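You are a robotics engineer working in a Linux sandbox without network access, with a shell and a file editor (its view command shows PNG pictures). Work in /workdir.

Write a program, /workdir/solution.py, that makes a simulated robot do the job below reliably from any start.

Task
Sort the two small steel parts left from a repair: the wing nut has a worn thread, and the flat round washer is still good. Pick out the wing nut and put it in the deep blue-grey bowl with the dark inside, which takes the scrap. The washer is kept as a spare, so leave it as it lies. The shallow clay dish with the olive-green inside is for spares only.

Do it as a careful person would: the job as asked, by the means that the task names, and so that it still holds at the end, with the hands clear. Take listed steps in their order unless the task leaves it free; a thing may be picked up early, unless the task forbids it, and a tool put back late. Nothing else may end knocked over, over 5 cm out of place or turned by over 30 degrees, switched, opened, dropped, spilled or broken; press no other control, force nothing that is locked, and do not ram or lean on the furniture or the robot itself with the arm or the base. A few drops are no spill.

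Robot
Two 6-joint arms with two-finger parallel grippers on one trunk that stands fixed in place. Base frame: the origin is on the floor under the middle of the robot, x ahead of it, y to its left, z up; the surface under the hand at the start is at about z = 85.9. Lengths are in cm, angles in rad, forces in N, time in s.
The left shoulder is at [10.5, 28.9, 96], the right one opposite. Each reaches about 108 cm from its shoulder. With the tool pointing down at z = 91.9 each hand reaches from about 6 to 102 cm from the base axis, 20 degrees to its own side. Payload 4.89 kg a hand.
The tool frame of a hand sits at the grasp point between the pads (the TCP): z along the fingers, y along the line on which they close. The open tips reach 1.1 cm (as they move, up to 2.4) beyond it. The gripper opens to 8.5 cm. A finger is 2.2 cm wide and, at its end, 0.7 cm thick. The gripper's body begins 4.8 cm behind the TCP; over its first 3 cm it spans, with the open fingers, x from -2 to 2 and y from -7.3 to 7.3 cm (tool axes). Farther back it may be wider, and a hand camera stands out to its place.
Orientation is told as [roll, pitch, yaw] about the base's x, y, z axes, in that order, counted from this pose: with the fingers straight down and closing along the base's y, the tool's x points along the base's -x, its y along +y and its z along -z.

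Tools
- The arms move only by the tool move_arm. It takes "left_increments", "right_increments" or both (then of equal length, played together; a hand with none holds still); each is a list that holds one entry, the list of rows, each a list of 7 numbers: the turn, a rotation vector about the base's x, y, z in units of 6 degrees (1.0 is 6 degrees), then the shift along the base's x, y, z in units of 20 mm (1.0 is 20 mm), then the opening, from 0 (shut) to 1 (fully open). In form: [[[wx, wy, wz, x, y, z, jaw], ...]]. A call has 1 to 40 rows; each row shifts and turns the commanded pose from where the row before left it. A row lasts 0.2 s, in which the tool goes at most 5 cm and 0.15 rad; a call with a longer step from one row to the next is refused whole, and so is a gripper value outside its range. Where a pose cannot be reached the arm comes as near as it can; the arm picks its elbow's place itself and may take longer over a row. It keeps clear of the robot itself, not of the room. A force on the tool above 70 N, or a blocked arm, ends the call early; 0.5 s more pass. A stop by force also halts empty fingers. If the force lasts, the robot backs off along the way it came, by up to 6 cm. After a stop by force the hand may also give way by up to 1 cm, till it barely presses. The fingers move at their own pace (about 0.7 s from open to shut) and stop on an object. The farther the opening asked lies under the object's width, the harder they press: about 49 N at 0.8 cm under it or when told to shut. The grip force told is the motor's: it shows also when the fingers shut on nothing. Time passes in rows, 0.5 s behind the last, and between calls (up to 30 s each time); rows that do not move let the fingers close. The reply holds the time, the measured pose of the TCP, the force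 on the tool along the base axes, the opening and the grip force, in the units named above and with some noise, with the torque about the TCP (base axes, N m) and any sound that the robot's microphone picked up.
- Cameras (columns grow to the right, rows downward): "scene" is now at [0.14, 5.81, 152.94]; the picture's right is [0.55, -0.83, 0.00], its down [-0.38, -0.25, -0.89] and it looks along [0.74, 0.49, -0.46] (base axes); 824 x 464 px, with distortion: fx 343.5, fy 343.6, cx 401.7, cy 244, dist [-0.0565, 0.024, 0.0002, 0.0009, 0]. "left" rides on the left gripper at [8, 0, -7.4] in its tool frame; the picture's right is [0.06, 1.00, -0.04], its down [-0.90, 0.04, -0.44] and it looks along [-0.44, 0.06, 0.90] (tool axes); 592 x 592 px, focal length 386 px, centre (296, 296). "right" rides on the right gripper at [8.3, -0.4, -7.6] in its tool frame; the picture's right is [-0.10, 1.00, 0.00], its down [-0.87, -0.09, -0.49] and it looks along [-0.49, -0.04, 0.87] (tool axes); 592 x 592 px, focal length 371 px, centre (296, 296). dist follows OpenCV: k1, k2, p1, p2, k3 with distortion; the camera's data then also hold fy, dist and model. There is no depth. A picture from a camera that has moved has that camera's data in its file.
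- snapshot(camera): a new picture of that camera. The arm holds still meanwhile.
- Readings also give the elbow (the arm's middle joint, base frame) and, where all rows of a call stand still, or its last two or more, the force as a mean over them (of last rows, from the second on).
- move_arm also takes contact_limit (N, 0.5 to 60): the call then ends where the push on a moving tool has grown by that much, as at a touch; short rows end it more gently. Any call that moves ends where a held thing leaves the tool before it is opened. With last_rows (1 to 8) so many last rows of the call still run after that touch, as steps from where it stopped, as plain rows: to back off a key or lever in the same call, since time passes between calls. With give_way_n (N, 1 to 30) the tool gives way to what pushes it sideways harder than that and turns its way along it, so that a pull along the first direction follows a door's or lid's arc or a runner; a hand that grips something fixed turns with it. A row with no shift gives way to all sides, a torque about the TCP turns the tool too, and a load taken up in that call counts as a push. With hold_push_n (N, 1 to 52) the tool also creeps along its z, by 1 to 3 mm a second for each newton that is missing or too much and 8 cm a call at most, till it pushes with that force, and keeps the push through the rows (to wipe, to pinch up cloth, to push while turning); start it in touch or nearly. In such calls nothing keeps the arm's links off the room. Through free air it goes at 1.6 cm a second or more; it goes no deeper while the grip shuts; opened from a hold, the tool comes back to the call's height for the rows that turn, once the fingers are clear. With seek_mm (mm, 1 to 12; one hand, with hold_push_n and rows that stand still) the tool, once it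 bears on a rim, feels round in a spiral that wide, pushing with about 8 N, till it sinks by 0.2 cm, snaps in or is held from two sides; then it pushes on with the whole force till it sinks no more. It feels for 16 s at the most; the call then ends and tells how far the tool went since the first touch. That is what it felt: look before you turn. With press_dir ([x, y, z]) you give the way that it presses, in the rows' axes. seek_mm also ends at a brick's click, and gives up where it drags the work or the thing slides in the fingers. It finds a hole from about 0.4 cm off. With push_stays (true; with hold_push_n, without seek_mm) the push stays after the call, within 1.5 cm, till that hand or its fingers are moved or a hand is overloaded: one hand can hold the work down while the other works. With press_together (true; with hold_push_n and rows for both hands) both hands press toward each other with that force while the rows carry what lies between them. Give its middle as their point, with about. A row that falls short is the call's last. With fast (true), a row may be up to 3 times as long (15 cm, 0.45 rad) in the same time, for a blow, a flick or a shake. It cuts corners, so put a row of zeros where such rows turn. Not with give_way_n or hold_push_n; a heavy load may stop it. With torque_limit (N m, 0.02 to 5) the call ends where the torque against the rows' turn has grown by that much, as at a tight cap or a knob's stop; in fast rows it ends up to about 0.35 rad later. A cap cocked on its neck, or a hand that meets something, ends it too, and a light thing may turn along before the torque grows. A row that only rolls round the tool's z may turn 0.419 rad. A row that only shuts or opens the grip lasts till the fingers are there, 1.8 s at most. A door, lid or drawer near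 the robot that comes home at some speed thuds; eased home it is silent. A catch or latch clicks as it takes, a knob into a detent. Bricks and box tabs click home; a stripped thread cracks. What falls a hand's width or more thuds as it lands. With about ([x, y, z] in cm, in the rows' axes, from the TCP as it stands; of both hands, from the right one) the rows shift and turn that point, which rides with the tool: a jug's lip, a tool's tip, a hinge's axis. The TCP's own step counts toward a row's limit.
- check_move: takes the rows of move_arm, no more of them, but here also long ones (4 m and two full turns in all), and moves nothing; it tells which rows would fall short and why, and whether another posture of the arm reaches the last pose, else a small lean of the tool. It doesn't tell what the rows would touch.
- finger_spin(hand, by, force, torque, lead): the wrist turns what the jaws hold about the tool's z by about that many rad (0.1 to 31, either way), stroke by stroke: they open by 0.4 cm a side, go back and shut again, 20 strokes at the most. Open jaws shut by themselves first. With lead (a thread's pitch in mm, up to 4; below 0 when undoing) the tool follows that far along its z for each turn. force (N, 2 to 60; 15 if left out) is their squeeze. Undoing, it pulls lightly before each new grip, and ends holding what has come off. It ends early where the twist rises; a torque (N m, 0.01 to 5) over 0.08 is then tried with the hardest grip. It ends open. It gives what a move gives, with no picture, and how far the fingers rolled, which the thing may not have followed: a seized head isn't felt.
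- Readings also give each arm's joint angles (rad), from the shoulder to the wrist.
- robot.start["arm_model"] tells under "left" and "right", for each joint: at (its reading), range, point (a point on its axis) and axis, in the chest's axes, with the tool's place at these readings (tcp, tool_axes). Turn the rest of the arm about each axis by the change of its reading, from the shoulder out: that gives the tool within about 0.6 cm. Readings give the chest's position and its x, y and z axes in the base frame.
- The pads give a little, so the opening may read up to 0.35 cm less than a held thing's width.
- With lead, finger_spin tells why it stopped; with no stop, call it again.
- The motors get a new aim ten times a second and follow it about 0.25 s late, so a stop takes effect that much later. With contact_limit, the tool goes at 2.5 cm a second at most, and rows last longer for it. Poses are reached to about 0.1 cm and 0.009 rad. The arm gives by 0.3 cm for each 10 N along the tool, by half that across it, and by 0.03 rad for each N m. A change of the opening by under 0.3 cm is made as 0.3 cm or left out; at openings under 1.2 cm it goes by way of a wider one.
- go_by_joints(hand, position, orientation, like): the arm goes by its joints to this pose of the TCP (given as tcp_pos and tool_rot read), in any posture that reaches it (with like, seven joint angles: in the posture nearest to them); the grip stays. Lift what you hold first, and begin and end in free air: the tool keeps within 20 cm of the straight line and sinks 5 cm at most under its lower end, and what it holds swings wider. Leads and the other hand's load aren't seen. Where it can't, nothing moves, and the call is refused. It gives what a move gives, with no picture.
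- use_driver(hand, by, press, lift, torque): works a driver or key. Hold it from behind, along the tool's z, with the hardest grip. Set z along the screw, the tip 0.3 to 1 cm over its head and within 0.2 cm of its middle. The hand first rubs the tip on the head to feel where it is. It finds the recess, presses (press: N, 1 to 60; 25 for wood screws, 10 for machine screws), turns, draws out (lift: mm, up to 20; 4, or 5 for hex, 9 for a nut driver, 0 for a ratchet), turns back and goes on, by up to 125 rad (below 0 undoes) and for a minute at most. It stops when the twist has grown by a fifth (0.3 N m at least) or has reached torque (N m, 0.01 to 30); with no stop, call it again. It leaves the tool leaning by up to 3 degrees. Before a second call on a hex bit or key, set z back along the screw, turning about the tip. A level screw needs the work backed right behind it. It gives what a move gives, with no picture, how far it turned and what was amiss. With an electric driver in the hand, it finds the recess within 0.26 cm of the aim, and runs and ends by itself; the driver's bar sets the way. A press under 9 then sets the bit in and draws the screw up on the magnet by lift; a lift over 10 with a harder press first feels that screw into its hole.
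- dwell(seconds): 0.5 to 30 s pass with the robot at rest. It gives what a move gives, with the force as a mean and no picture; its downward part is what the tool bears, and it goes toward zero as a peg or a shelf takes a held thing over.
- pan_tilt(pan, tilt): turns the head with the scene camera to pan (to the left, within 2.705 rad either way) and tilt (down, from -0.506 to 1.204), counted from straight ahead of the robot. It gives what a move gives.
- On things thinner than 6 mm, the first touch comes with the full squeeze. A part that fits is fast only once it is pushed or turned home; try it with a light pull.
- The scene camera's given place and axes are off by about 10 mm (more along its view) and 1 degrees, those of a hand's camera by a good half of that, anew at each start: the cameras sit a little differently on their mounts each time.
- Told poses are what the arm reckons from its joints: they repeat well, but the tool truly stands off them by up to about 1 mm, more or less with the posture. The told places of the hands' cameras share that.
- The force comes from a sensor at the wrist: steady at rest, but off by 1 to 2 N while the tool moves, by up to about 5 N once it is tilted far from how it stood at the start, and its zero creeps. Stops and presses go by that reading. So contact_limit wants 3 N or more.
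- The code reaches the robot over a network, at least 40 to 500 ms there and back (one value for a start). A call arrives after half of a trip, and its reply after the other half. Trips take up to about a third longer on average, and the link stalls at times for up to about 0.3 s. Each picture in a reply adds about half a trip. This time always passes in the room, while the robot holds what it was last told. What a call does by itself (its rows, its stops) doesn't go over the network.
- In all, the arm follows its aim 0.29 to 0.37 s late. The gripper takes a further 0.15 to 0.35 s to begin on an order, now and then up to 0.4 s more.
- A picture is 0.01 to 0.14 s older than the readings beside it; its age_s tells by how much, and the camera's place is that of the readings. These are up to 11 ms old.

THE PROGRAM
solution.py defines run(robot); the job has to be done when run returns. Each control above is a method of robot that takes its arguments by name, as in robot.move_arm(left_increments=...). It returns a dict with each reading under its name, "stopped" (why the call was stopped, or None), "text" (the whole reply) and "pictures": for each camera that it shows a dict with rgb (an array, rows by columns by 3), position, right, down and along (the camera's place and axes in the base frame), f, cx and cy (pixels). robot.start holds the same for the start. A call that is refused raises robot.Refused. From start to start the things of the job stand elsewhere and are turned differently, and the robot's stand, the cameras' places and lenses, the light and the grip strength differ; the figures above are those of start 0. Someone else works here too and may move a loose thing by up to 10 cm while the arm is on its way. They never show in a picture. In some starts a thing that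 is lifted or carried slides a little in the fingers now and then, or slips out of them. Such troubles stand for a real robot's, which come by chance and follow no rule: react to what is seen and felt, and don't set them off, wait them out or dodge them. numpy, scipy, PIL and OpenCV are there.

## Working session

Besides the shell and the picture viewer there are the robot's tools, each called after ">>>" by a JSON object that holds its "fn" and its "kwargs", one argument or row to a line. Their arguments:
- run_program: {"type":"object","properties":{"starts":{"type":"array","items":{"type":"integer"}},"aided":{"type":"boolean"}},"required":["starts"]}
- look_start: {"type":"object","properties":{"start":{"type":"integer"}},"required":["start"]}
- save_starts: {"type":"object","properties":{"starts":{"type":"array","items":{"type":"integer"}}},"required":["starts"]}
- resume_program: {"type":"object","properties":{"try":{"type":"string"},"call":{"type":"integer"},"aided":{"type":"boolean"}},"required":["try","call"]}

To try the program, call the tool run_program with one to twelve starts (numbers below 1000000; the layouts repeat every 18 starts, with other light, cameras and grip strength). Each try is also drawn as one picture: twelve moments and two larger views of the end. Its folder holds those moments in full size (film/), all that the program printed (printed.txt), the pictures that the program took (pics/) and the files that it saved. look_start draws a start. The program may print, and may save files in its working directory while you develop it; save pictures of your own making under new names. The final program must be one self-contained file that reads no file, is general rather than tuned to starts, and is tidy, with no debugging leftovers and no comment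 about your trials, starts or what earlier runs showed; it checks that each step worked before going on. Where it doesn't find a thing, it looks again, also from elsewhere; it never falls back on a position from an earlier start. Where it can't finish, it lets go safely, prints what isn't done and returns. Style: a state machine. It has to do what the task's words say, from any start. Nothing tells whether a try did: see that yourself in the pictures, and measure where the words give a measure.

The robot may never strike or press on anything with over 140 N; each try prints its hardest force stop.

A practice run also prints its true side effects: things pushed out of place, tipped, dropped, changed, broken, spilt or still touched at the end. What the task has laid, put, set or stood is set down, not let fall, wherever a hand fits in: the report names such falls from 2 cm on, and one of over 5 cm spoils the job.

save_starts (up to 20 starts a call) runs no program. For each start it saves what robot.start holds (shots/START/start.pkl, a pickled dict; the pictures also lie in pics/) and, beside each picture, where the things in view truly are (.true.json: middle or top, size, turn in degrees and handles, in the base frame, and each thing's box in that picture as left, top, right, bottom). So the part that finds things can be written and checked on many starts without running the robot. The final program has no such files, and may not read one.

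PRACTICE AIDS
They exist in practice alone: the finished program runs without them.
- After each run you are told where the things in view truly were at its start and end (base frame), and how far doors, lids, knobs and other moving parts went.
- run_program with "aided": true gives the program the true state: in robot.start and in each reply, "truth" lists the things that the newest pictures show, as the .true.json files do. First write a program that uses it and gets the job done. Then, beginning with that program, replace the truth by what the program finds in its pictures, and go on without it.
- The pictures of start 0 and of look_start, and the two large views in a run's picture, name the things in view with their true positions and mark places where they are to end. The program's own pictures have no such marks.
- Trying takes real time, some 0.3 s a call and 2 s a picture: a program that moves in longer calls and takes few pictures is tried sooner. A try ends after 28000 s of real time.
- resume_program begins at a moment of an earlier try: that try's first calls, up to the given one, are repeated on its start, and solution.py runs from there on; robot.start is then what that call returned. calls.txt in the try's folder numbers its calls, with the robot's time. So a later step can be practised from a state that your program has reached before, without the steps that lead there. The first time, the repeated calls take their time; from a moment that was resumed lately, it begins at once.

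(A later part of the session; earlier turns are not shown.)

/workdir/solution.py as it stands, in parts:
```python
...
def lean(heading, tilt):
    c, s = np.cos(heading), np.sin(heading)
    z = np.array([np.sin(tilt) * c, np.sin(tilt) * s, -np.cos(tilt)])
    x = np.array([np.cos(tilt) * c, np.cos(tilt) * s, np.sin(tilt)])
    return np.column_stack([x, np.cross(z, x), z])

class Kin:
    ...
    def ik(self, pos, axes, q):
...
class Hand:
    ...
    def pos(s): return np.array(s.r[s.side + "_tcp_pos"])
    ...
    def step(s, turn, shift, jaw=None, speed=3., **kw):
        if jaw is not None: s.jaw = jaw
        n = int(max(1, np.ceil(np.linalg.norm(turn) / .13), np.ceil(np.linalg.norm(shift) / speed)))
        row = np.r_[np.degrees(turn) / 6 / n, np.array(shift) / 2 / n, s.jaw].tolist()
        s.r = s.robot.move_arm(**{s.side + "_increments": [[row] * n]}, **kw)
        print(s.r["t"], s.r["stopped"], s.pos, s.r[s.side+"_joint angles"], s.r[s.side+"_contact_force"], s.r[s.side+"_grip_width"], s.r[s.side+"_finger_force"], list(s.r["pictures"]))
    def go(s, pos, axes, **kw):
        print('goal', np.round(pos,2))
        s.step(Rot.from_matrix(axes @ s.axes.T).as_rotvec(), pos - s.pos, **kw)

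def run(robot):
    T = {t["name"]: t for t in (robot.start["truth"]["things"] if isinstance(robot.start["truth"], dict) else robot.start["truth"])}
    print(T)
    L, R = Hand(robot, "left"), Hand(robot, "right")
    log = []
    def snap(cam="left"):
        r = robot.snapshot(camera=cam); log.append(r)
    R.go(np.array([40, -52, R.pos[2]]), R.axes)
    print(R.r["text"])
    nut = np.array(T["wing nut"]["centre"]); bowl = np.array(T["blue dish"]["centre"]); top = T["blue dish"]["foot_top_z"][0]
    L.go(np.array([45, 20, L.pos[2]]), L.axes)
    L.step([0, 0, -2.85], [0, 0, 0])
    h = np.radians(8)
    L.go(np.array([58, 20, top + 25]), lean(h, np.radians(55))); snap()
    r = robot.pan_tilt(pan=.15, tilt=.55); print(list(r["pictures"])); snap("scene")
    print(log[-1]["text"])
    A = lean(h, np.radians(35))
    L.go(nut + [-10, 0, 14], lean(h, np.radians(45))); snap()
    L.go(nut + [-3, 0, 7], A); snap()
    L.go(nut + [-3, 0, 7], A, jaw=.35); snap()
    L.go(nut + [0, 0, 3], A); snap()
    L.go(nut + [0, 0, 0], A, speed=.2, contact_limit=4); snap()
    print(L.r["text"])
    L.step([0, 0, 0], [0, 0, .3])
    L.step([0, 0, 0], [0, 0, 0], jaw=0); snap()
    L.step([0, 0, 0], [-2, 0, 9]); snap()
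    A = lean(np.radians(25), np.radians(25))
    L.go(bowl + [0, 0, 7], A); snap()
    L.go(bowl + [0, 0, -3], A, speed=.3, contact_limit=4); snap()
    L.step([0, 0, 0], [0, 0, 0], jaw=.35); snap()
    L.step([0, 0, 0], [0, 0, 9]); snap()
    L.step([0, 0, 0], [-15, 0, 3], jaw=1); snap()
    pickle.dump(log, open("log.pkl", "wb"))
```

View /tmp/m.png

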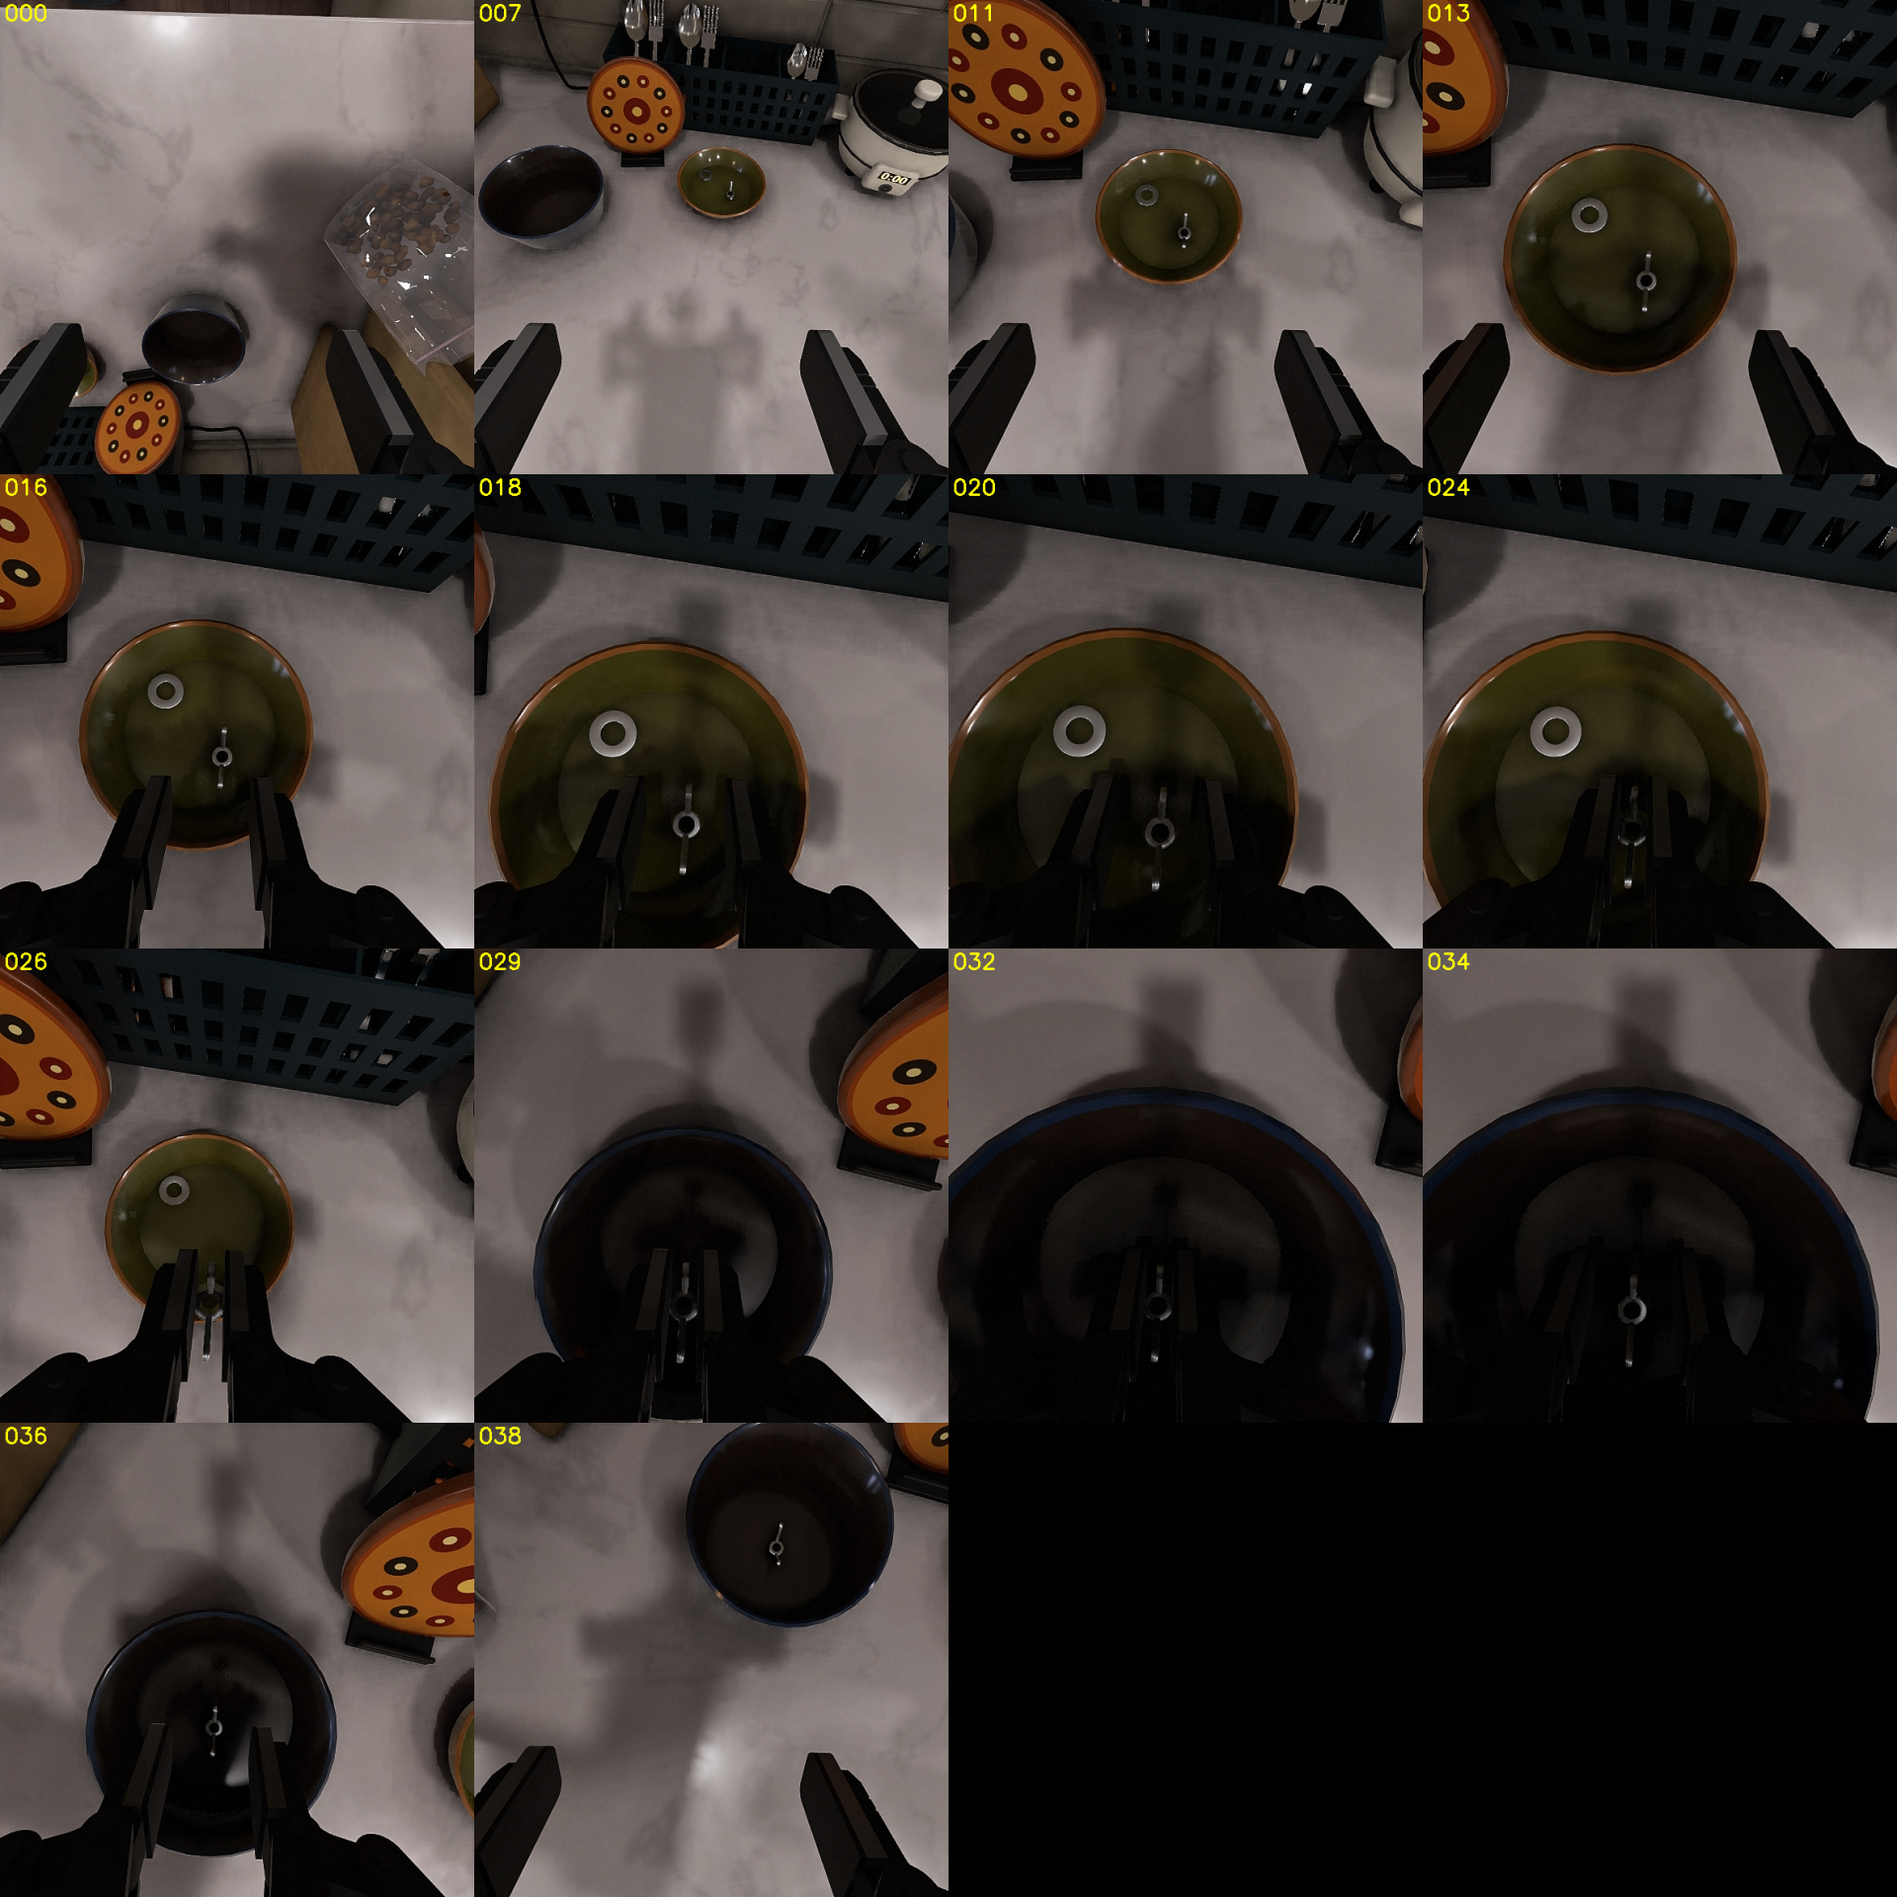

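View /workdir/runs/002_start0/film.png

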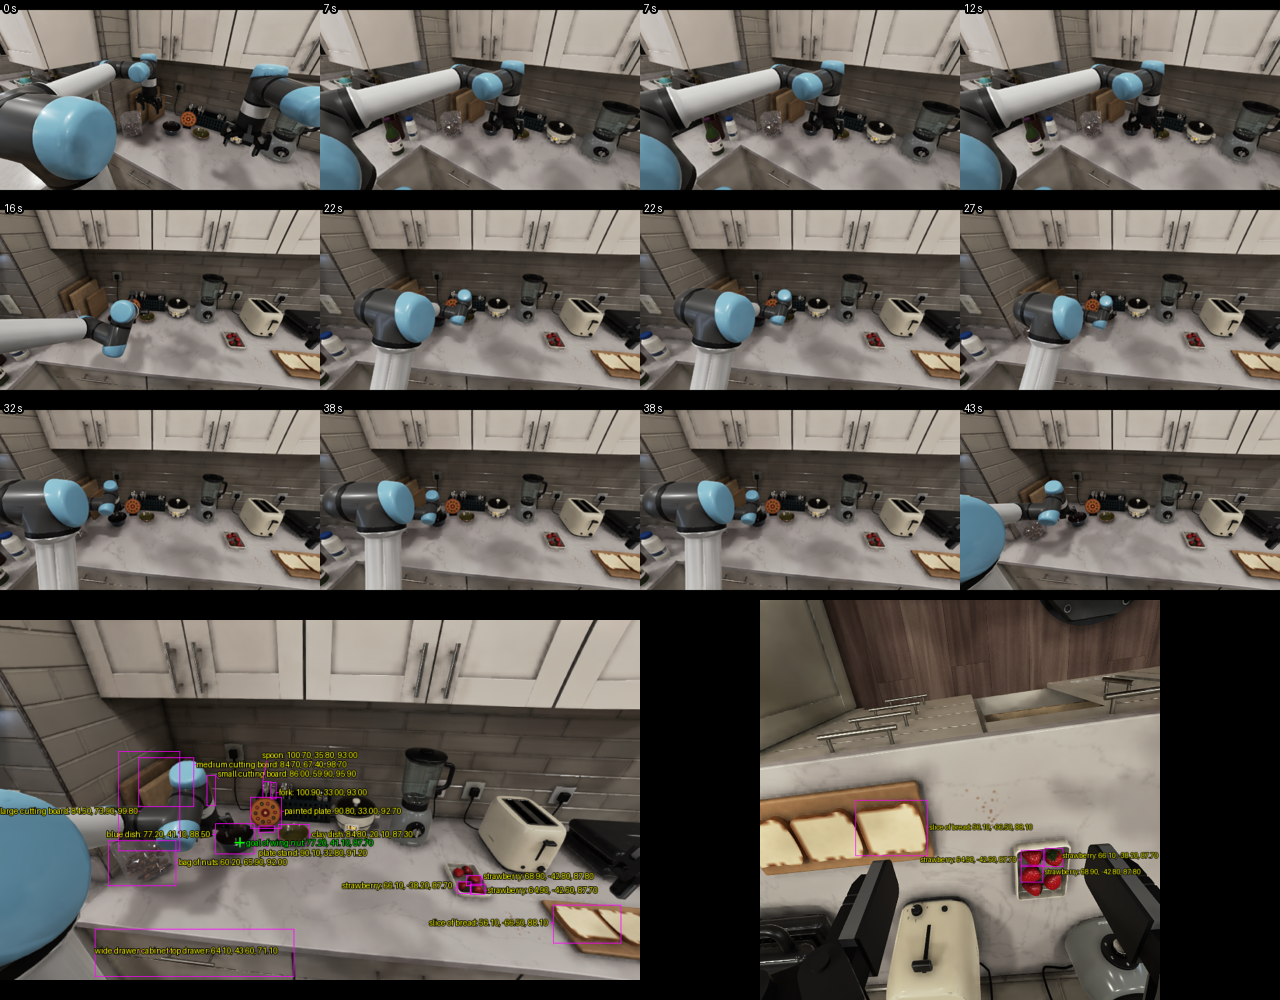

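```bash
cd /workdir; python3 - <<'EOF'
s=open('solution.py').read()
s=s[:s.index('def run(robot)')]
s=s.replace("        print('goal', np.round(pos,2))\n","")
s=s.replace('''        print(s.r["t"], s.r["stopped"], s.pos''','''        if s.r["stopped"] or "sound" in s.r["text"]: print(s.r["t"], s.r["stopped"], [l for l in s.r["text"].split("\\n") if "sound" in l], s.pos''')
open('dev/explore_base.py','w').write(s)
s+='''
def run(robot):
    T = {}
    log = [robot.start]
    L, R = Hand(robot, "left"), Hand(robot, "right")
    K = Kin(robot.start, "left")
    def note(r, tag):
        for t in (r["truth"]["things"] if isinstance(r["truth"], dict) else r["truth"]):
            n = t["name"]
            if n in ("wing nut", "washer", "blue dish", "clay dish"):
                if n in T and np.linalg.norm(np.subtract(T[n]["centre"], t["centre"])) > .3: print(tag, r["t"], "MOVED", n, T[n]["centre"], t["centre"], t.get("yaw"), t.get("tilt"))
                T[n] = t
    note(robot.start, "start")
    def snap(tag, cam="left"):
        r = robot.snapshot(camera=cam); r["tag"] = tag; log.append(r); note(r, tag)
    def plan(p, de, t0):
        v = p - K.point[0]; h = np.arctan2(v[1], v[0]) + np.arcsin(13.3 / np.hypot(*v[:2]))
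        for th in range(t0, 48, 2):
            q = K.ik(p, lean(h + np.radians(de), np.radians(th)), [-h, .9, 0, .8, 1.5, 1.57, -2.9])
            if q is not None and q[3] > .3: break
        return h + np.radians(de), np.radians(th)
    C = lambda n: np.array(T[n]["centre"])
    try:
        R.go(np.array([40, -52, R.pos[2]]), R.axes, speed=4.5)
        z0 = L.pos[2]
        L.go(np.array([45, 15, z0]), L.axes)
        L.step([0, 0, -2.95], [0, 0, 0])
        h = np.radians(8)
        L.go(np.array([52, 8, z0]), lean(h, np.radians(55))); snap("survey1")
        L.go(np.array([52, 22, z0]), lean(h, np.radians(55))); snap("survey2")
        h, th = plan(C("wing nut") + [0, 0, 3], 14, 25); d = np.array([np.cos(h), np.sin(h), 0])
        L.go(C("wing nut") - 10 * d + [0, 0, 14], lean(h, np.radians(45))); snap("mid")
        h, th = plan(C("wing nut") + [0, 0, 3], 14, 25); A = lean(h, th)
        L.go(C("wing nut") - 3 * d + [0, 0, 7], A); snap("near")
        L.go(C("wing nut") - .6 * d + [0, 0, 4.5], A, jaw=.4); snap("hover")
        L.go(C("wing nut") - .6 * d + [0, 0, 3.5], A)
        L.step([0, 0, 0], [0, 0, -3], speed=.2, contact_limit=4); snap("touch")
        L.step([0, 0, 0], [0, 0, .25])
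        L.step([0, 0, 0], [0, 0, 0], jaw=0)
        print("width", L.r["left_grip_width"], "tilt", np.degrees(th))
        L.step([0, 0, 0], -3 * d + [0, 0, 8]); snap("lift")
        h, th = plan(C("blue dish") + [0, 0, 7], 45, 25); A = lean(h, th); d = np.array([np.cos(h), np.sin(h), 0])
        L.go(C("blue dish") - 11 * d + [0, 0, 7.5], A); snap("before")
        L.go(C("blue dish") + [0, 0, 7.5], A); snap("over")
        L.go(C("blue dish") + [0, 0, 3], A)
        L.step([0, 0, 0], [0, 0, -4], speed=.3, contact_limit=4)
        print("width", L.r["left_grip_width"])
        L.step([0, 0, 0], [0, 0, 0], jaw=.35)
        L.step([0, 0, 0], [0, 0, 8])
        L.step([0, 0, 0], -6 * d + [0, 0, 2], jaw=1); snap("after")
    finally:
        pickle.dump(log, open("log.pkl", "wb"))
'''
open('solution.py','w').write(s)
EOF
cp solution.py dev/explore1.py
```

```text
(no output)
```

>>> {"fn": "run_program", "kwargs": {
  "starts": [1,2,3,4,5,6,7,8,9,10,11,12],
  "aided": true
}}

```text
start 1: the program crashed; ended at 22 s after 11 calls; force stops 0; side effects: none; picture: runs/003_start1/film.png
truly, at the start (base frame, cm): blue dish middle [79.5, 22.6, 100.8], turned 166.0 degrees; washer middle [99.4, -3.2, 98.5], turned -8.0 degrees; bag of nuts middle [64.4, 48.1, 108.3], turned -41.0 degrees
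truly, at the end (base frame, cm): wing nut middle [97.5, -7.0, 99.4], turned -8.0 degrees; blue dish middle [79.5, 22.6, 100.8], turned 166.0 degrees; washer middle [99.4, -3.2, 98.5], turned -8.0 degrees; clay dish middle [96.3, -5.6, 99.3], turned -8.0 degrees; cutlery caddy middle [112.4, -0.8, 103.6], turned -89.0 degrees; painted plate middle [100.8, 14.3, 105.6], turned -70.0 degrees; plate stand middle [100.0, 14.0, 103.8], turned -70.0 degrees; spoon middle [112.9, -12.5, 104.3], turned 1.0 degrees; rice cooker cook button middle [97.3, -28.8, 101.3], slid to -0.0 (shut 0.0, open 0.2); fork middle [112.8, -15.3, 104.1], turned 1.0 degrees; fork middle [113.4, 2.2, 105.9], turned 1.0 degrees; spoon middle [113.4, 5.0, 106.1], turned 1.0 degrees; rice cooker middle [106.4, -30.1, 103.4], turned -98.0 degrees; rice cooker lid middle [106.5, -30.2, 110.6], turned -99.0 degrees; fork middle [113.2, 10.6, 105.9], turned 1.0 degrees; rice cooker cord middle [114.2, 11.3, 102.8]
truly, parts that move: rice cooker cook button slides from 0 (shut) to 2 (open) mm: -0 at the start, -0 to -0 on the way, -0 at the end
Traceback (most recent call last):
  File "solution.py", line 94, in run
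    L.go(C("wing nut") - 3 * d + [0, 0, 7], A); snap("near")
                                                ~~~~^^^^^^^^
  File "solution.py", line 75, in snap
    r = robot.snapshot(camera=cam); r["tag"] = tag; log.append(r); note(r, tag)
                                                                   ~~~~^^^^^^^^
  File "solution.py", line 71, in note
    if n in T and np.linalg.norm(np.subtract(T[n]["centre"], t["centre"])) > .3: print(tag, r["t"], "MOVED", n, T[n]["centre"], t["centre"], t.get("yaw"), t.get("tilt"))
                                                                                            ~^^^^^
KeyError: 't'

start 2: the program crashed; ended at 32 s after 20 calls; force stops 0; side effects: wing nut is still touched; picture: runs/003_start2/film.png
truly, at the start (base frame, cm): wing nut middle [90.5, -3.6, 87.7], turned 8.0 degrees; blue dish middle [78.7, 19.4, 88.8], turned 34.0 degrees; washer middle [93.6, 0.5, 86.9], turned 8.0 degrees; bag of nuts middle [66.2, 46.1, 91.8]
truly, at the end (base frame, cm): wing nut middle [87.6, -3.1, 95.7], turned -8.0 degrees; blue dish middle [78.7, 19.4, 88.8], turned 34.0 degrees; washer middle [93.6, 0.5, 86.9], turned 8.0 degrees; clay dish middle [91.7, -2.1, 87.6], turned 8.0 degrees; cutlery caddy middle [103.6, 0.2, 91.5], turned -92.0 degrees; spoon middle [103.4, -10.0, 91.9], turned -2.0 degrees; fork middle [104.6, 2.9, 93.1], turned -2.0 degrees; fork middle [103.4, -12.5, 92.0], turned -2.0 degrees; spoon middle [104.8, 5.4, 93.6], turned -1.0 degrees; painted plate middle [95.8, 16.2, 93.2], turned -120.0 degrees; rice cooker cook button middle [89.0, -23.8, 89.5], slid to -0.0 (shut 0.0, open 0.1); plate stand middle [95.1, 16.6, 91.7], turned -120.0 degrees; fork middle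 [104.9, 10.4, 93.1], turned -2.0 degrees; rice cooker cord middle [105.7, 10.9, 90.8]; rice cooker lid middle [97.1, -25.4, 97.7], turned -102.0 degrees; rice cooker middle [97.0, -25.4, 91.3], turned -101.0 degrees
truly, parts that move: rice cooker cook button slides from 0 (shut) to 1 (open) mm: -0 at the start, -0 to -0 on the way, -0 at the end
27.4 stopped in row 13 (left hand): the force on the tool changed by as much as was asked; the commanded pose now lies on the row's line, as far along as the tool got [] [89.86 -3.5  89.28] [0.386, 1.087, 0.0, 0.703, 2.211, 1.686, -2.896] [-0.6, -0.2, 0.6] 3.45 0.5 []
width 1.2 tilt 25.0
Traceback (most recent call last):
  File "solution.py", line 101, in run
    L.step([0, 0, 0], -3 * d + [0, 0, 8]); snap("lift")
                                           ~~~~^^^^^^^^
  File "solution.py", line 75, in snap
    r = robot.snapshot(camera=cam); r["tag"] = tag; log.append(r); note(r, tag)
                                                                   ~~~~^^^^^^^^
  File "solution.py", line 71, in note
    if n in T and np.linalg.norm(np.subtract(T[n]["centre"], t["centre"])) > .3: print(tag, r["t"], "MOVED", n, T[n]["centre"], t["centre"], t.get("yaw"), t.get("tilt"))
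                                                                                            ~^^^^^
KeyError: 't'

start 3: the program crashed; ended at 31 s after 20 calls; force stops 0; side effects: wing nut is still touched; picture: runs/003_start3/film.png
truly, at the start (base frame, cm): wing nut middle [90.7, 2.7, 97.0], turned 8.0 degrees; blue dish middle [75.5, 29.5, 98.2], turned -73.0 degrees; washer middle [94.2, 7.3, 96.1], turned 8.0 degrees; bag of nuts middle [59.7, 52.9, 105.8], turned -38.0 degrees; salt bottle middle [38.2, 72.3, 106.1], turned -106.0 degrees
truly, at the end (base frame, cm): wing nut middle [87.7, 2.9, 105.0], turned 8.0 degrees; blue dish middle [75.5, 29.5, 98.2], turned -73.0 degrees; washer middle [94.2, 7.3, 96.1], turned 8.0 degrees; clay dish middle [92.0, 4.4, 96.9], turned 8.0 degrees; painted plate middle [95.9, 21.0, 103.2], turned -45.0 degrees; plate stand middle [95.3, 20.4, 101.4], turned -45.0 degrees; cutlery caddy middle [108.8, 7.8, 101.3], turned -86.0 degrees; fork middle [109.6, 10.8, 103.5], turned 4.0 degrees; spoon middle [109.8, -4.1, 101.5], turned 5.0 degrees; rice cooker cook button middle [95.5, -20.2, 98.8], slid to -0.0 (shut 0.0, open 0.2); fork middle [110.2, -6.9, 101.7], turned 4.0 degrees; spoon middle [109.3, 13.7, 103.2], turned 5.0 degrees; rice cooker cord middle [109.8, 19.5, 100.3]; rice cooker lid middle [104.5, -21.1, 107.9], turned -96.0 degrees; rice cooker middle [104.4, -21.1, 100.9], turned -96.0 degrees; wide drawer cabinet top drawer middle [68.1, 29.3, 79.0], slid to 0.0 (shut 0.0, open 53.9)
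truly, parts that move: rice cooker cook button slides from 0 (shut) to 2 (open) mm: -0 at the start, -0 to -0 on the way, -0 at the end; wide drawer cabinet top drawer slides from 0 (shut) to 539 (open) mm: 0 at the start, 0 to 0 on the way, 0 at the end
26.9 stopped in row 14 (left hand): the force on the tool changed by as much as was asked; the commanded pose now lies on the row's line, as far along as the tool got [] [90.1   2.73 98.5 ] [0.323, 0.939, 0.0, 0.754, 2.117, 1.688, -2.887] [1.0, 0.9, 0.9] 3.45 0.3 []
width 1.52 tilt 25.0
Traceback (most recent call last):
  File "solution.py", line 101, in run
    L.step([0, 0, 0], -3 * d + [0, 0, 8]); snap("lift")
                                           ~~~~^^^^^^^^
  File "solution.py", line 75, in snap
    r = robot.snapshot(camera=cam); r["tag"] = tag; log.append(r); note(r, tag)
                                                                   ~~~~^^^^^^^^
  File "solution.py", line 71, in note
    if n in T and np.linalg.norm(np.subtract(T[n]["centre"], t["centre"])) > .3: print(tag, r["t"], "MOVED", n, T[n]["centre"], t["centre"], t.get("yaw"), t.get("tilt"))
                                                                                            ~^^^^^
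KeyError: 't'

start 4: the program crashed; ended at 22 s after 13 calls; force stops 0; side effects: none; picture: runs/003_start4/film.png
truly, at the start (base frame, cm): wing nut middle [89.0, -11.6, 100.1], turned 2.0 degrees; blue dish middle [73.3, 22.2, 101.4], turned -142.0 degrees; washer middle [93.3, -7.0, 99.1], turned 2.0 degrees; bag of nuts middle [58.9, 45.1, 108.4], turned -42.0 degrees
truly, at the end (base frame, cm): wing nut middle [91.8, -10.2, 100.1], turned 2.0 degrees; blue dish middle [73.3, 22.2, 101.4], turned -142.0 degrees; washer middle [93.3, -7.0, 99.1], turned 2.0 degrees; clay dish middle [90.6, -9.9, 100.0], turned 2.0 degrees; cutlery caddy middle [105.3, -5.6, 104.2], turned -90.0 degrees; spoon middle [105.3, -17.3, 104.6], turned 0.0 degrees; fork middle [105.4, -20.1, 104.8], turned 0.0 degrees; painted plate middle [92.4, 8.2, 106.5], turned -99.0 degrees; plate stand middle [91.5, 8.4, 104.7], turned -99.0 degrees; fork middle [106.4, -2.6, 106.7], turned -1.0 degrees; rice cooker cook button middle [89.3, -33.0, 101.9], slid to -0.0 (shut 0.0, open 0.2); spoon middle [106.2, 0.3, 106.1], turned 0.0 degrees; rice cooker middle [98.4, -34.7, 104.0], turned -100.0 degrees; fork middle [106.4, 5.9, 106.7], turned 0.0 degrees; rice cooker lid middle [98.5, -34.8, 111.2], turned -100.0 degrees; rice cooker cord middle [107.3, 6.4, 103.6]
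truly, parts that move: wide drawer cabinet top drawer slides from 0 (shut) to 555 (open) mm: 0 at the start, 0 to 0 on the way, 0 at the end; rice cooker cook button slides from 0 (shut) to 2 (open) mm: -0 at the start, -0 to -0 on the way, -0 at the end
Traceback (most recent call last):
  File "solution.py", line 95, in run
    L.go(C("wing nut") - .6 * d + [0, 0, 4.5], A, jaw=.4); snap("hover")
                                                           ~~~~^^^^^^^^^
  File "solution.py", line 75, in snap
    r = robot.snapshot(camera=cam); r["tag"] = tag; log.append(r); note(r, tag)
                                                                   ~~~~^^^^^^^^
  File "solution.py", line 71, in note
    if n in T and np.linalg.norm(np.subtract(T[n]["centre"], t["centre"])) > .3: print(tag, r["t"], "MOVED", n, T[n]["centre"], t["centre"], t.get("yaw"), t.get("tilt"))
                                                                                            ~^^^^^
KeyError: 't'

start 5: the program crashed; ended at 22 s after 13 calls; force stops 0; side effects: none; picture: runs/003_start5/film.png
truly, at the start (base frame, cm): wing nut middle [83.6, 17.7, 86.7], turned -8.0 degrees; blue dish middle [70.0, 44.6, 87.8], turned 86.0 degrees; washer middle [87.6, 20.8, 85.9], turned -8.0 degrees; bag of nuts middle [55.4, 66.5, 91.6]
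truly, at the end (base frame, cm): wing nut middle [86.5, 18.4, 86.7], turned -10.0 degrees; washer middle [87.6, 20.8, 85.9], turned -8.0 degrees; clay dish middle [85.1, 18.8, 86.6], turned -8.0 degrees; cutlery caddy middle [96.7, 24.3, 90.5], turned -87.0 degrees; spoon middle [97.5, 14.0, 91.2], turned 4.0 degrees; fork middle [97.7, 11.6, 91.1], turned 3.0 degrees; fork middle [97.5, 27.0, 92.6], turned 3.0 degrees; rice cooker cook button middle [84.3, -0.7, 88.4], slid to -0.0 (shut 0.0, open 0.1); painted plate middle [83.0, 36.7, 91.9], turned -113.0 degrees; plate stand middle [82.4, 37.0, 90.4], turned -113.0 degrees; spoon middle [97.4, 29.6, 92.5], turned 6.0 degrees; rice cooker middle [92.3, -1.6, 90.3], turned -96.0 degrees; rice cooker lid middle [92.4, -1.6, 96.6], turned -97.0 degrees; fork middle [97.1, 34.4, 92.6], turned 3.0 degrees; rice cooker cord middle [97.7, 34.7, 89.8]; spoon middle [97.0, 37.0, 92.5], turned 3.0 degrees
truly, parts that move: toaster cancel button slides from 0 (shut) to 2 (open) mm: -0 at the start, -0 to -0 on the way, -0 at the end; rice cooker cook button slides from 0 (shut) to 1 (open) mm: -0 at the start, -0 to -0 on the way, -0 at the end
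Traceback (most recent call last):
  File "solution.py", line 95, in run
    L.go(C("wing nut") - .6 * d + [0, 0, 4.5], A, jaw=.4); snap("hover")
                                                           ~~~~^^^^^^^^^
  File "solution.py", line 75, in snap
    r = robot.snapshot(camera=cam); r["tag"] = tag; log.append(r); note(r, tag)
                                                                   ~~~~^^^^^^^^
  File "solution.py", line 71, in note
    if n in T and np.linalg.norm(np.subtract(T[n]["centre"], t["centre"])) > .3: print(tag, r["t"], "MOVED", n, T[n]["centre"], t["centre"], t.get("yaw"), t.get("tilt"))
                                                                                            ~^^^^^
KeyError: 't'

start 6: the program crashed; ended at 31 s after 20 calls; force stops 0; side effects: wing nut is still touched; picture: runs/003_start6/film.png
truly, at the start (base frame, cm): wing nut middle [79.1, 16.4, 88.1], turned 20.0 degrees; blue dish middle [68.5, 37.8, 89.3], turned 4.0 degrees; washer middle [81.4, 21.4, 87.3], turned 20.0 degrees; bag of nuts middle [56.4, 65.4, 93.2]; painted plate middle [84.4, 37.1, 94.2], turned -69.0 degrees; small cutting board middle [82.5, 59.2, 96.2], turned -8.0 degrees; medium cutting board middle [81.3, 66.8, 100.2], turned -2.0 degrees; plate stand middle [83.6, 36.8, 92.5], turned -69.0 degrees
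truly, at the end (base frame, cm): wing nut middle [76.1, 16.2, 96.2], turned 20.0 degrees; blue dish middle [68.5, 37.8, 89.3], turned 4.0 degrees; washer middle [81.4, 21.4, 87.3], turned 20.0 degrees; clay dish middle [80.0, 18.3, 88.1], turned 20.0 degrees; cutlery caddy middle [96.5, 21.2, 92.1], turned -89.0 degrees; rice cooker cook button middle [82.8, -4.0, 89.9], slid to -0.0 (shut 0.0, open 0.1); painted plate middle [84.4, 37.1, 94.2], turned -69.0 degrees; spoon middle [96.8, 10.3, 92.2], turned 1.0 degrees; fork middle [97.4, 23.8, 94.2], turned 1.0 degrees; plate stand middle [83.6, 36.8, 92.5], turned -69.0 degrees; fork middle [97.0, 7.7, 92.4], turned 1.0 degrees; spoon middle [97.1, 26.4, 93.7], turned 2.0 degrees; rice cooker lid middle [91.1, -5.3, 98.3], turned -99.0 degrees; rice cooker middle [91.0, -5.3, 91.8], turned -99.0 degrees; fork middle [97.2, 31.6, 94.2], turned 1.0 degrees; rice cooker cord middle [98.0, 31.9, 91.3]
truly, parts that move: toaster cancel button slides from 0 (shut) to 2 (open) mm: -0 at the start, -0 to -0 on the way, -0 at the end; rice cooker cook button slides from 0 (shut) to 1 (open) mm: -0 at the start, -0 to -0 on the way, -0 at the end
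27.0 stopped in row 12 (left hand): the force on the tool changed by as much as was asked; the commanded pose now lies on the row's line, as far along as the tool got [] [78.49 16.36 89.78] [0.202, 0.634, 0.0, 1.553, 2.611, 1.688, -2.885] [1.3, -1.8, 0.6] 3.39 0.0 []
width 1.31 tilt 25.0
Traceback (most recent call last):
  File "solution.py", line 101, in run
    L.step([0, 0, 0], -3 * d + [0, 0, 8]); snap("lift")
                                           ~~~~^^^^^^^^
  File "solution.py", line 75, in snap
    r = robot.snapshot(camera=cam); r["tag"] = tag; log.append(r); note(r, tag)
                                                                   ~~~~^^^^^^^^
  File "solution.py", line 71, in note
    if n in T and np.linalg.norm(np.subtract(T[n]["centre"], t["centre"])) > .3: print(tag, r["t"], "MOVED", n, T[n]["centre"], t["centre"], t.get("yaw"), t.get("tilt"))
                                                                                            ~^^^^^
KeyError: 't'

start 7: the program crashed; ended at 36 s after 20 calls; force stops 0; side effects: wing nut is still touched; picture: runs/003_start7/film.png
truly, at the start (base frame, cm): wing nut middle [90.2, -14.8, 95.7], turned -6.0 degrees; blue dish middle [83.9, 10.4, 97.1], turned 1.0 degrees; washer middle [94.9, -11.0, 94.9], turned -6.0 degrees
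truly, at the end (base frame, cm): wing nut middle [87.3, -14.2, 103.8], turned -7.0 degrees; blue dish middle [83.9, 10.4, 97.1], turned 1.0 degrees; washer middle [94.9, -11.0, 94.9], turned -6.0 degrees; clay dish middle [92.0, -13.4, 95.7], turned -6.0 degrees; painted plate middle [99.1, 2.5, 102.0], turned -81.0 degrees; cutlery caddy middle [107.2, -11.4, 100.0], turned -96.0 degrees; plate stand middle [98.2, 2.4, 100.3], turned -81.0 degrees; spoon middle [106.1, -23.0, 100.5], turned -6.0 degrees; fork middle [108.3, -9.3, 101.8], turned -13.0 degrees; fork middle [105.6, -25.8, 100.3], turned -6.0 degrees; rice cooker cook button middle [89.0, -36.4, 97.6], slid to -0.0 (shut 0.0, open 0.2); spoon middle [108.7, -5.9, 101.9], turned -6.0 degrees; fork middle [109.3, -0.4, 101.8], turned -6.0 degrees; rice cooker lid middle [97.7, -38.9, 106.6], turned -106.0 degrees; rice cooker middle [97.5, -38.9, 99.7], turned -106.0 degrees; rice cooker cord middle [110.3, -0.2, 99.1]
truly, parts that move: rice cooker cook button slides from 0 (shut) to 2 (open) mm: -0 at the start, -0 to -0 on the way, -0 at the end
30.4 stopped in row 13 (left hand): the force on the tool changed by as much as was asked; the commanded pose now lies on the row's line, as far along as the tool got [] [ 89.6  -14.6   97.24] [0.503, 1.178, 0.0, 0.433, 2.238, 1.738, -2.915] [-1.0, 0.1, 2.3] 3.35 0.0 []
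width 1.27 tilt 37.0
Traceback (most recent call last):
  File "solution.py", line 101, in run
    L.step([0, 0, 0], -3 * d + [0, 0, 8]); snap("lift")
                                           ~~~~^^^^^^^^
  File "solution.py", line 75, in snap
    r = robot.snapshot(camera=cam); r["tag"] = tag; log.append(r); note(r, tag)
                                                                   ~~~~^^^^^^^^
  File "solution.py", line 71, in note
    if n in T and np.linalg.norm(np.subtract(T[n]["centre"], t["centre"])) > .3: print(tag, r["t"], "MOVED", n, T[n]["centre"], t["centre"], t.get("yaw"), t.get("tilt"))
                                                                                            ~^^^^^
KeyError: 't'

start 8: the program crashed; ended at 20 s after 11 calls; force stops 0; side effects: none; picture: runs/003_start8/film.png
truly, at the start (base frame, cm): wing nut middle [80.9, 13.9, 89.8], turned 17.0 degrees; blue dish middle [67.4, 41.6, 91.0], turned -62.0 degrees; washer middle [83.5, 18.7, 89.0], turned 17.0 degrees; rice cooker cook button middle [82.0, -5.0, 91.6], slid to -0.0 (shut 0.0, open 0.1); bag of nuts middle [54.3, 66.2, 97.4], turned -42.0 degrees
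truly, at the end (base frame, cm): wing nut middle [83.5, 15.4, 89.8], turned 17.0 degrees; blue dish middle [67.4, 41.6, 91.0], turned -62.0 degrees; washer middle [83.5, 18.7, 89.0], turned 17.0 degrees; clay dish middle [81.9, 15.7, 89.7], turned 17.0 degrees; rice cooker cook button middle [82.0, -5.0, 91.6], slid to -0.0 (shut 0.0, open 0.1); spoon middle [96.6, 9.7, 94.0], turned 0.0 degrees; cutlery caddy middle [96.5, 20.1, 93.5], turned -90.0 degrees; fork middle [96.7, 7.2, 94.1], turned 0.0 degrees; rice cooker middle [90.2, -6.5, 93.5], turned -100.0 degrees; rice cooker lid middle [90.4, -6.6, 100.0], turned -100.0 degrees; spoon middle [97.7, 25.2, 96.0], turned 0.0 degrees; painted plate middle [85.6, 37.5, 95.1], turned -98.0 degrees; plate stand middle [84.9, 37.6, 93.6], turned -98.0 degrees; fork middle [97.6, 30.0, 96.0], turned -1.0 degrees; rice cooker cord middle [98.4, 30.9, 93.0]; spoon middle [97.7, 32.8, 96.0], turned 0.0 degrees
truly, parts that move: rice cooker cook button slides from 0 (shut) to 1 (open) mm: -0 at the start, -0 to -0 on the way, -0 at the end; toaster cancel button slides from 0 (shut) to 2 (open) mm: -0 at the start, -0 to -0 on the way, -0 at the end; toaster browning dial turns from 0 (shut) to 250 (open) degrees: 100 at the start, 100 to 100 on the way, 100 at the end; toaster lever slides from 0 (shut) to 74 (open) mm: -0 at the start, -0 to -0 on the way, -0 at the end
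Traceback (most recent call last):
  File "solution.py", line 94, in run
    L.go(C("wing nut") - 3 * d + [0, 0, 7], A); snap("near")
                                                ~~~~^^^^^^^^
  File "solution.py", line 75, in snap
    r = robot.snapshot(camera=cam); r["tag"] = tag; log.append(r); note(r, tag)
                                                                   ~~~~^^^^^^^^
  File "solution.py", line 71, in note
    if n in T and np.linalg.norm(np.subtract(T[n]["centre"], t["centre"])) > .3: print(tag, r["t"], "MOVED", n, T[n]["centre"], t["centre"], t.get("yaw"), t.get("tilt"))
                                                                                            ~^^^^^
KeyError: 't'

start 9: the program crashed; ended at 39 s after 20 calls; force stops 0; side effects: wing nut is still touched; picture: runs/003_start9/film.png
truly, at the start (base frame, cm): wing nut middle [96.4, 1.1, 99.7], turned 19.0 degrees; blue dish middle [81.0, 24.3, 101.0], turned 157.0 degrees; washer middle [99.1, 6.7, 98.8], turned 19.0 degrees
truly, at the end (base frame, cm): wing nut middle [93.4, 1.2, 107.7], turned 16.0 degrees; blue dish middle [81.0, 24.3, 101.0], turned 157.0 degrees; washer middle [99.1, 6.7, 98.8], turned 19.0 degrees; clay dish middle [97.4, 3.2, 99.6], turned 19.0 degrees; painted plate middle [103.6, 20.0, 105.6], turned -80.0 degrees; cutlery caddy middle [114.2, 5.3, 104.0], turned -86.0 degrees; plate stand middle [102.8, 19.8, 103.9], turned -80.0 degrees; fork middle [115.1, 8.3, 106.6], turned 4.0 degrees; spoon middle [115.2, -6.7, 104.3], turned 4.0 degrees; spoon middle [114.7, 11.2, 105.8], turned 5.0 degrees; fork middle [115.5, -9.6, 104.5], turned 4.0 degrees; rice cooker cook button middle [100.4, -23.6, 101.6],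 slid to -0.0 (shut 0.0, open 0.2); fork middle [114.5, 16.9, 106.6], turned 4.0 degrees; rice cooker cord middle [115.3, 17.3, 103.1]; rice cooker lid middle [109.7, -24.5, 111.0], turned -96.0 degrees; rice cooker middle [109.6, -24.5, 103.7], turned -96.0 degrees
truly, parts that move: rice cooker cook button slides from 0 (shut) to 2 (open) mm: -0 at the start, -0 to -0 on the way, -0 at the end
32.8 stopped in row 14 (left hand): the force on the tool changed by as much as was asked; the commanded pose now lies on the row's line, as far along as the tool got [] [ 95.79   1.11 101.08] [0.328, 1.096, 0.0, 0.459, 2.115, 1.723, -2.902] [0.9, 0.1, 1.9] 3.44 0.1 []
width 1.4 tilt 33.0
Traceback (most recent call last):
  File "solution.py", line 101, in run
    L.step([0, 0, 0], -3 * d + [0, 0, 8]); snap("lift")
                                           ~~~~^^^^^^^^
  File "solution.py", line 75, in snap
    r = robot.snapshot(camera=cam); r["tag"] = tag; log.append(r); note(r, tag)
                                                                   ~~~~^^^^^^^^
  File "solution.py", line 71, in note
    if n in T and np.linalg.norm(np.subtract(T[n]["centre"], t["centre"])) > .3: print(tag, r["t"], "MOVED", n, T[n]["centre"], t["centre"], t.get("yaw"), t.get("tilt"))
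                                                                                            ~^^^^^
KeyError: 't'

start 10: the program crashed; ended at 35 s after 20 calls; force stops 0; side effects: wing nut is still touched; picture: runs/003_start10/film.png
truly, at the start (base frame, cm): wing nut middle [91.4, -4.1, 97.0], turned 19.0 degrees; blue dish middle [84.2, 21.9, 98.3], turned 172.0 degrees; washer middle [94.0, 1.4, 96.1], turned 19.0 degrees
truly, at the end (base frame, cm): wing nut middle [88.4, -3.8, 105.0], turned 14.0 degrees; blue dish middle [84.2, 21.9, 98.3], turned 172.0 degrees; washer middle [94.0, 1.4, 96.1], turned 19.0 degrees; clay dish middle [92.4, -2.1, 96.9], turned 19.0 degrees; painted plate middle [99.3, 15.2, 103.3], turned -73.0 degrees; plate stand middle [98.4, 14.9, 101.5], turned -73.0 degrees; cutlery caddy middle [109.3, 2.5, 100.9], turned -88.0 degrees; rice cooker cook button middle [95.0, -25.0, 98.8], slid to -0.0 (shut 0.0, open 0.2); spoon middle [110.0, -8.6, 101.6], turned 2.0 degrees; fork middle [110.1, -11.2, 101.5], turned 2.0 degrees; fork middle [110.3, 5.1, 103.2], turned 0.0 degrees; spoon middle [110.3, 7.9, 103.0], turned 3.0 degrees; rice cooker lid middle [104.0, -26.2, 107.9], turned -98.0 degrees; rice cooker middle [103.8, -26.2, 100.9], turned -98.0 degrees; rice cooker cord middle [110.8, 14.1, 100.3]; wide drawer cabinet top drawer middle [69.5, 25.6, 79.0], slid to 0.0 (shut 0.0, open 54.0)
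truly, parts that move: rice cooker cook button slides from 0 (shut) to 2 (open) mm: -0 at the start, -0 to -0 on the way, -0 at the end; wide drawer cabinet top drawer slides from 0 (shut) to 540 (open) mm: 0 at the start, 0 to 0 on the way, 0 at the end
29.4 stopped in row 14 (left hand): the force on the tool changed by as much as was asked; the commanded pose now lies on the row's line, as far along as the tool got [] [90.77 -4.07 98.45] [0.387, 1.093, 0.0, 0.459, 1.974, 1.684, -2.896] [1.3, 0.4, 1.3] 3.4 0.1 []
width 1.48 tilt 25.0
Traceback (most recent call last):
  File "solution.py", line 101, in run
    L.step([0, 0, 0], -3 * d + [0, 0, 8]); snap("lift")
                                           ~~~~^^^^^^^^
  File "solution.py", line 75, in snap
    r = robot.snapshot(camera=cam); r["tag"] = tag; log.append(r); note(r, tag)
                                                                   ~~~~^^^^^^^^
  File "solution.py", line 71, in note
    if n in T and np.linalg.norm(np.subtract(T[n]["centre"], t["centre"])) > .3: print(tag, r["t"], "MOVED", n, T[n]["centre"], t["centre"], t.get("yaw"), t.get("tilt"))
                                                                                            ~^^^^^
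KeyError: 't'

start 11: the program crashed; ended at 38 s after 20 calls; force stops 0; side effects: wing nut is still touched; picture: runs/003_start11/film.png
truly, at the start (base frame, cm): wing nut middle [92.3, -11.7, 99.9], turned -23.0 degrees; blue dish middle [82.5, 18.1, 101.3], turned -85.0 degrees; washer middle [98.1, -9.4, 99.0], turned -23.0 degrees
truly, at the end (base frame, cm): wing nut middle [89.4, -11.1, 107.9], turned -23.0 degrees; blue dish middle [82.5, 18.1, 101.3], turned -85.0 degrees; washer middle [98.1, -9.4, 99.0], turned -23.0 degrees; clay dish middle [94.5, -10.8, 99.9], turned -23.0 degrees; painted plate middle [100.6, 5.0, 106.4], turned -94.0 degrees; cutlery caddy middle [108.6, -10.6, 104.3], turned -97.0 degrees; plate stand middle [99.7, 5.1, 104.6], turned -94.0 degrees; fork middle [110.0, -7.8, 106.7], turned -7.0 degrees; spoon middle [107.3, -22.8, 104.6], turned -7.0 degrees; spoon middle [110.4, -4.8, 106.5], turned -6.0 degrees; fork middle [107.0, -25.6, 104.7], turned -7.0 degrees; fork middle [111.0, 0.9, 106.7], turned -7.0 degrees; rice cooker cook button middle [89.6, -36.3, 101.8], slid to -0.0 (shut 0.0, open 0.2); rice cooker cord middle [112.0, 1.0, 103.3]; spoon middle [111.4, 4.1, 106.4], turned -6.0 degrees; rice cooker lid middle [98.6, -39.0, 111.1], turned -107.0 degrees
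truly, parts that move: rice cooker cook button slides from 0 (shut) to 2 (open) mm: -0 at the start, -0 to -0 on the way, -0 at the end
31.6 stopped in row 14 (left hand): the force on the tool changed by as much as was asked; the commanded pose now lies on the row's line, as far along as the tool got [] [ 91.74 -11.6  101.36] [0.471, 1.14, 0.0, 0.447, 2.283, 1.761, -2.92] [0.7, 2.3, 0.8] 3.46 0.0 []
width 1.56 tilt 41.0
Traceback (most recent call last):
  File "solution.py", line 101, in run
    L.step([0, 0, 0], -3 * d + [0, 0, 8]); snap("lift")
                                           ~~~~^^^^^^^^
  File "solution.py", line 75, in snap
    r = robot.snapshot(camera=cam); r["tag"] = tag; log.append(r); note(r, tag)
                                                                   ~~~~^^^^^^^^
  File "solution.py", line 71, in note
    if n in T and np.linalg.norm(np.subtract(T[n]["centre"], t["centre"])) > .3: print(tag, r["t"], "MOVED", n, T[n]["centre"], t["centre"], t.get("yaw"), t.get("tilt"))
                                                                                            ~^^^^^
KeyError: 't'

start 12: the program crashed; ended at 30 s after 20 calls; force stops 0; side effects: wing nut is still touched; picture: runs/003_start12/film.png
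truly, at the start (base frame, cm): wing nut middle [96.5, 2.8, 97.7], turned -1.0 degrees; blue dish middle [80.8, 24.1, 98.9], turned -49.0 degrees; washer middle [100.6, 6.7, 96.9], turned -1.0 degrees; bag of nuts middle [59.5, 52.9, 106.6], turned -35.0 degrees
truly, at the end (base frame, cm): wing nut middle [93.4, 2.9, 105.8], turned -2.0 degrees; blue dish middle [80.8, 24.1, 98.9], turned -49.0 degrees; washer middle [100.5, 6.7, 96.9], turned -1.0 degrees; clay dish middle [98.0, 4.3, 97.7], turned -1.0 degrees; painted plate middle [100.3, 21.0, 104.4], turned -68.0 degrees; cutlery caddy middle [111.6, 9.0, 102.2], turned -83.0 degrees; plate stand middle [99.5, 20.7, 102.6], turned -68.0 degrees; fork middle [112.3, 11.8, 104.1], turned 5.0 degrees; spoon middle [113.2, -3.0, 102.5], turned 7.0 degrees; fork middle [113.7, -5.8, 102.8], turned 7.0 degrees; spoon middle [111.8, 14.8, 104.0], turned 7.0 degrees; rice cooker cook button middle [99.3, -20.3, 99.8], slid to -0.0 (shut 0.0, open 0.2); rice cooker cord middle [112.2, 20.9, 101.3]; rice cooker lid middle [108.6, -20.8, 109.0], turned -93.0 degrees; rice cooker middle [108.4, -20.8, 101.8], turned -93.0 degrees; rice cooker plug middle [113.2, 38.7, 126.2], turned -83.0 degrees
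truly, parts that move: wide drawer cabinet top drawer slides from 0 (shut) to 552 (open) mm: 0 at the start, 0 to 0 on the way, 0 at the end; rice cooker cook button slides from 0 (shut) to 2 (open) mm: -0 at the start, -0 to -0 on the way, -0 at the end
26.0 stopped in row 13 (left hand): the force on the tool changed by as much as was asked; the commanded pose now lies on the row's line, as far along as the tool got [] [95.93  2.8  99.26] [0.309, 1.096, 0.0, 0.483, 2.101, 1.712, -2.902] [-2.0, 0.5, 0.2] 3.44 0.2 []
width 1.26 tilt 31.0
Traceback (most recent call last):
  File "solution.py", line 101, in run
    L.step([0, 0, 0], -3 * d + [0, 0, 8]); snap("lift")
                                           ~~~~^^^^^^^^
  File "solution.py", line 75, in snap
    r = robot.snapshot(camera=cam); r["tag"] = tag; log.append(r); note(r, tag)
                                                                   ~~~~^^^^^^^^
  File "solution.py", line 71, in note
    if n in T and np.linalg.norm(np.subtract(T[n]["centre"], t["centre"])) > .3: print(tag, r["t"], "MOVED", n, T[n]["centre"], t["centre"], t.get("yaw"), t.get("tilt"))
                                                                                            ~^^^^^
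KeyError: 't'
```

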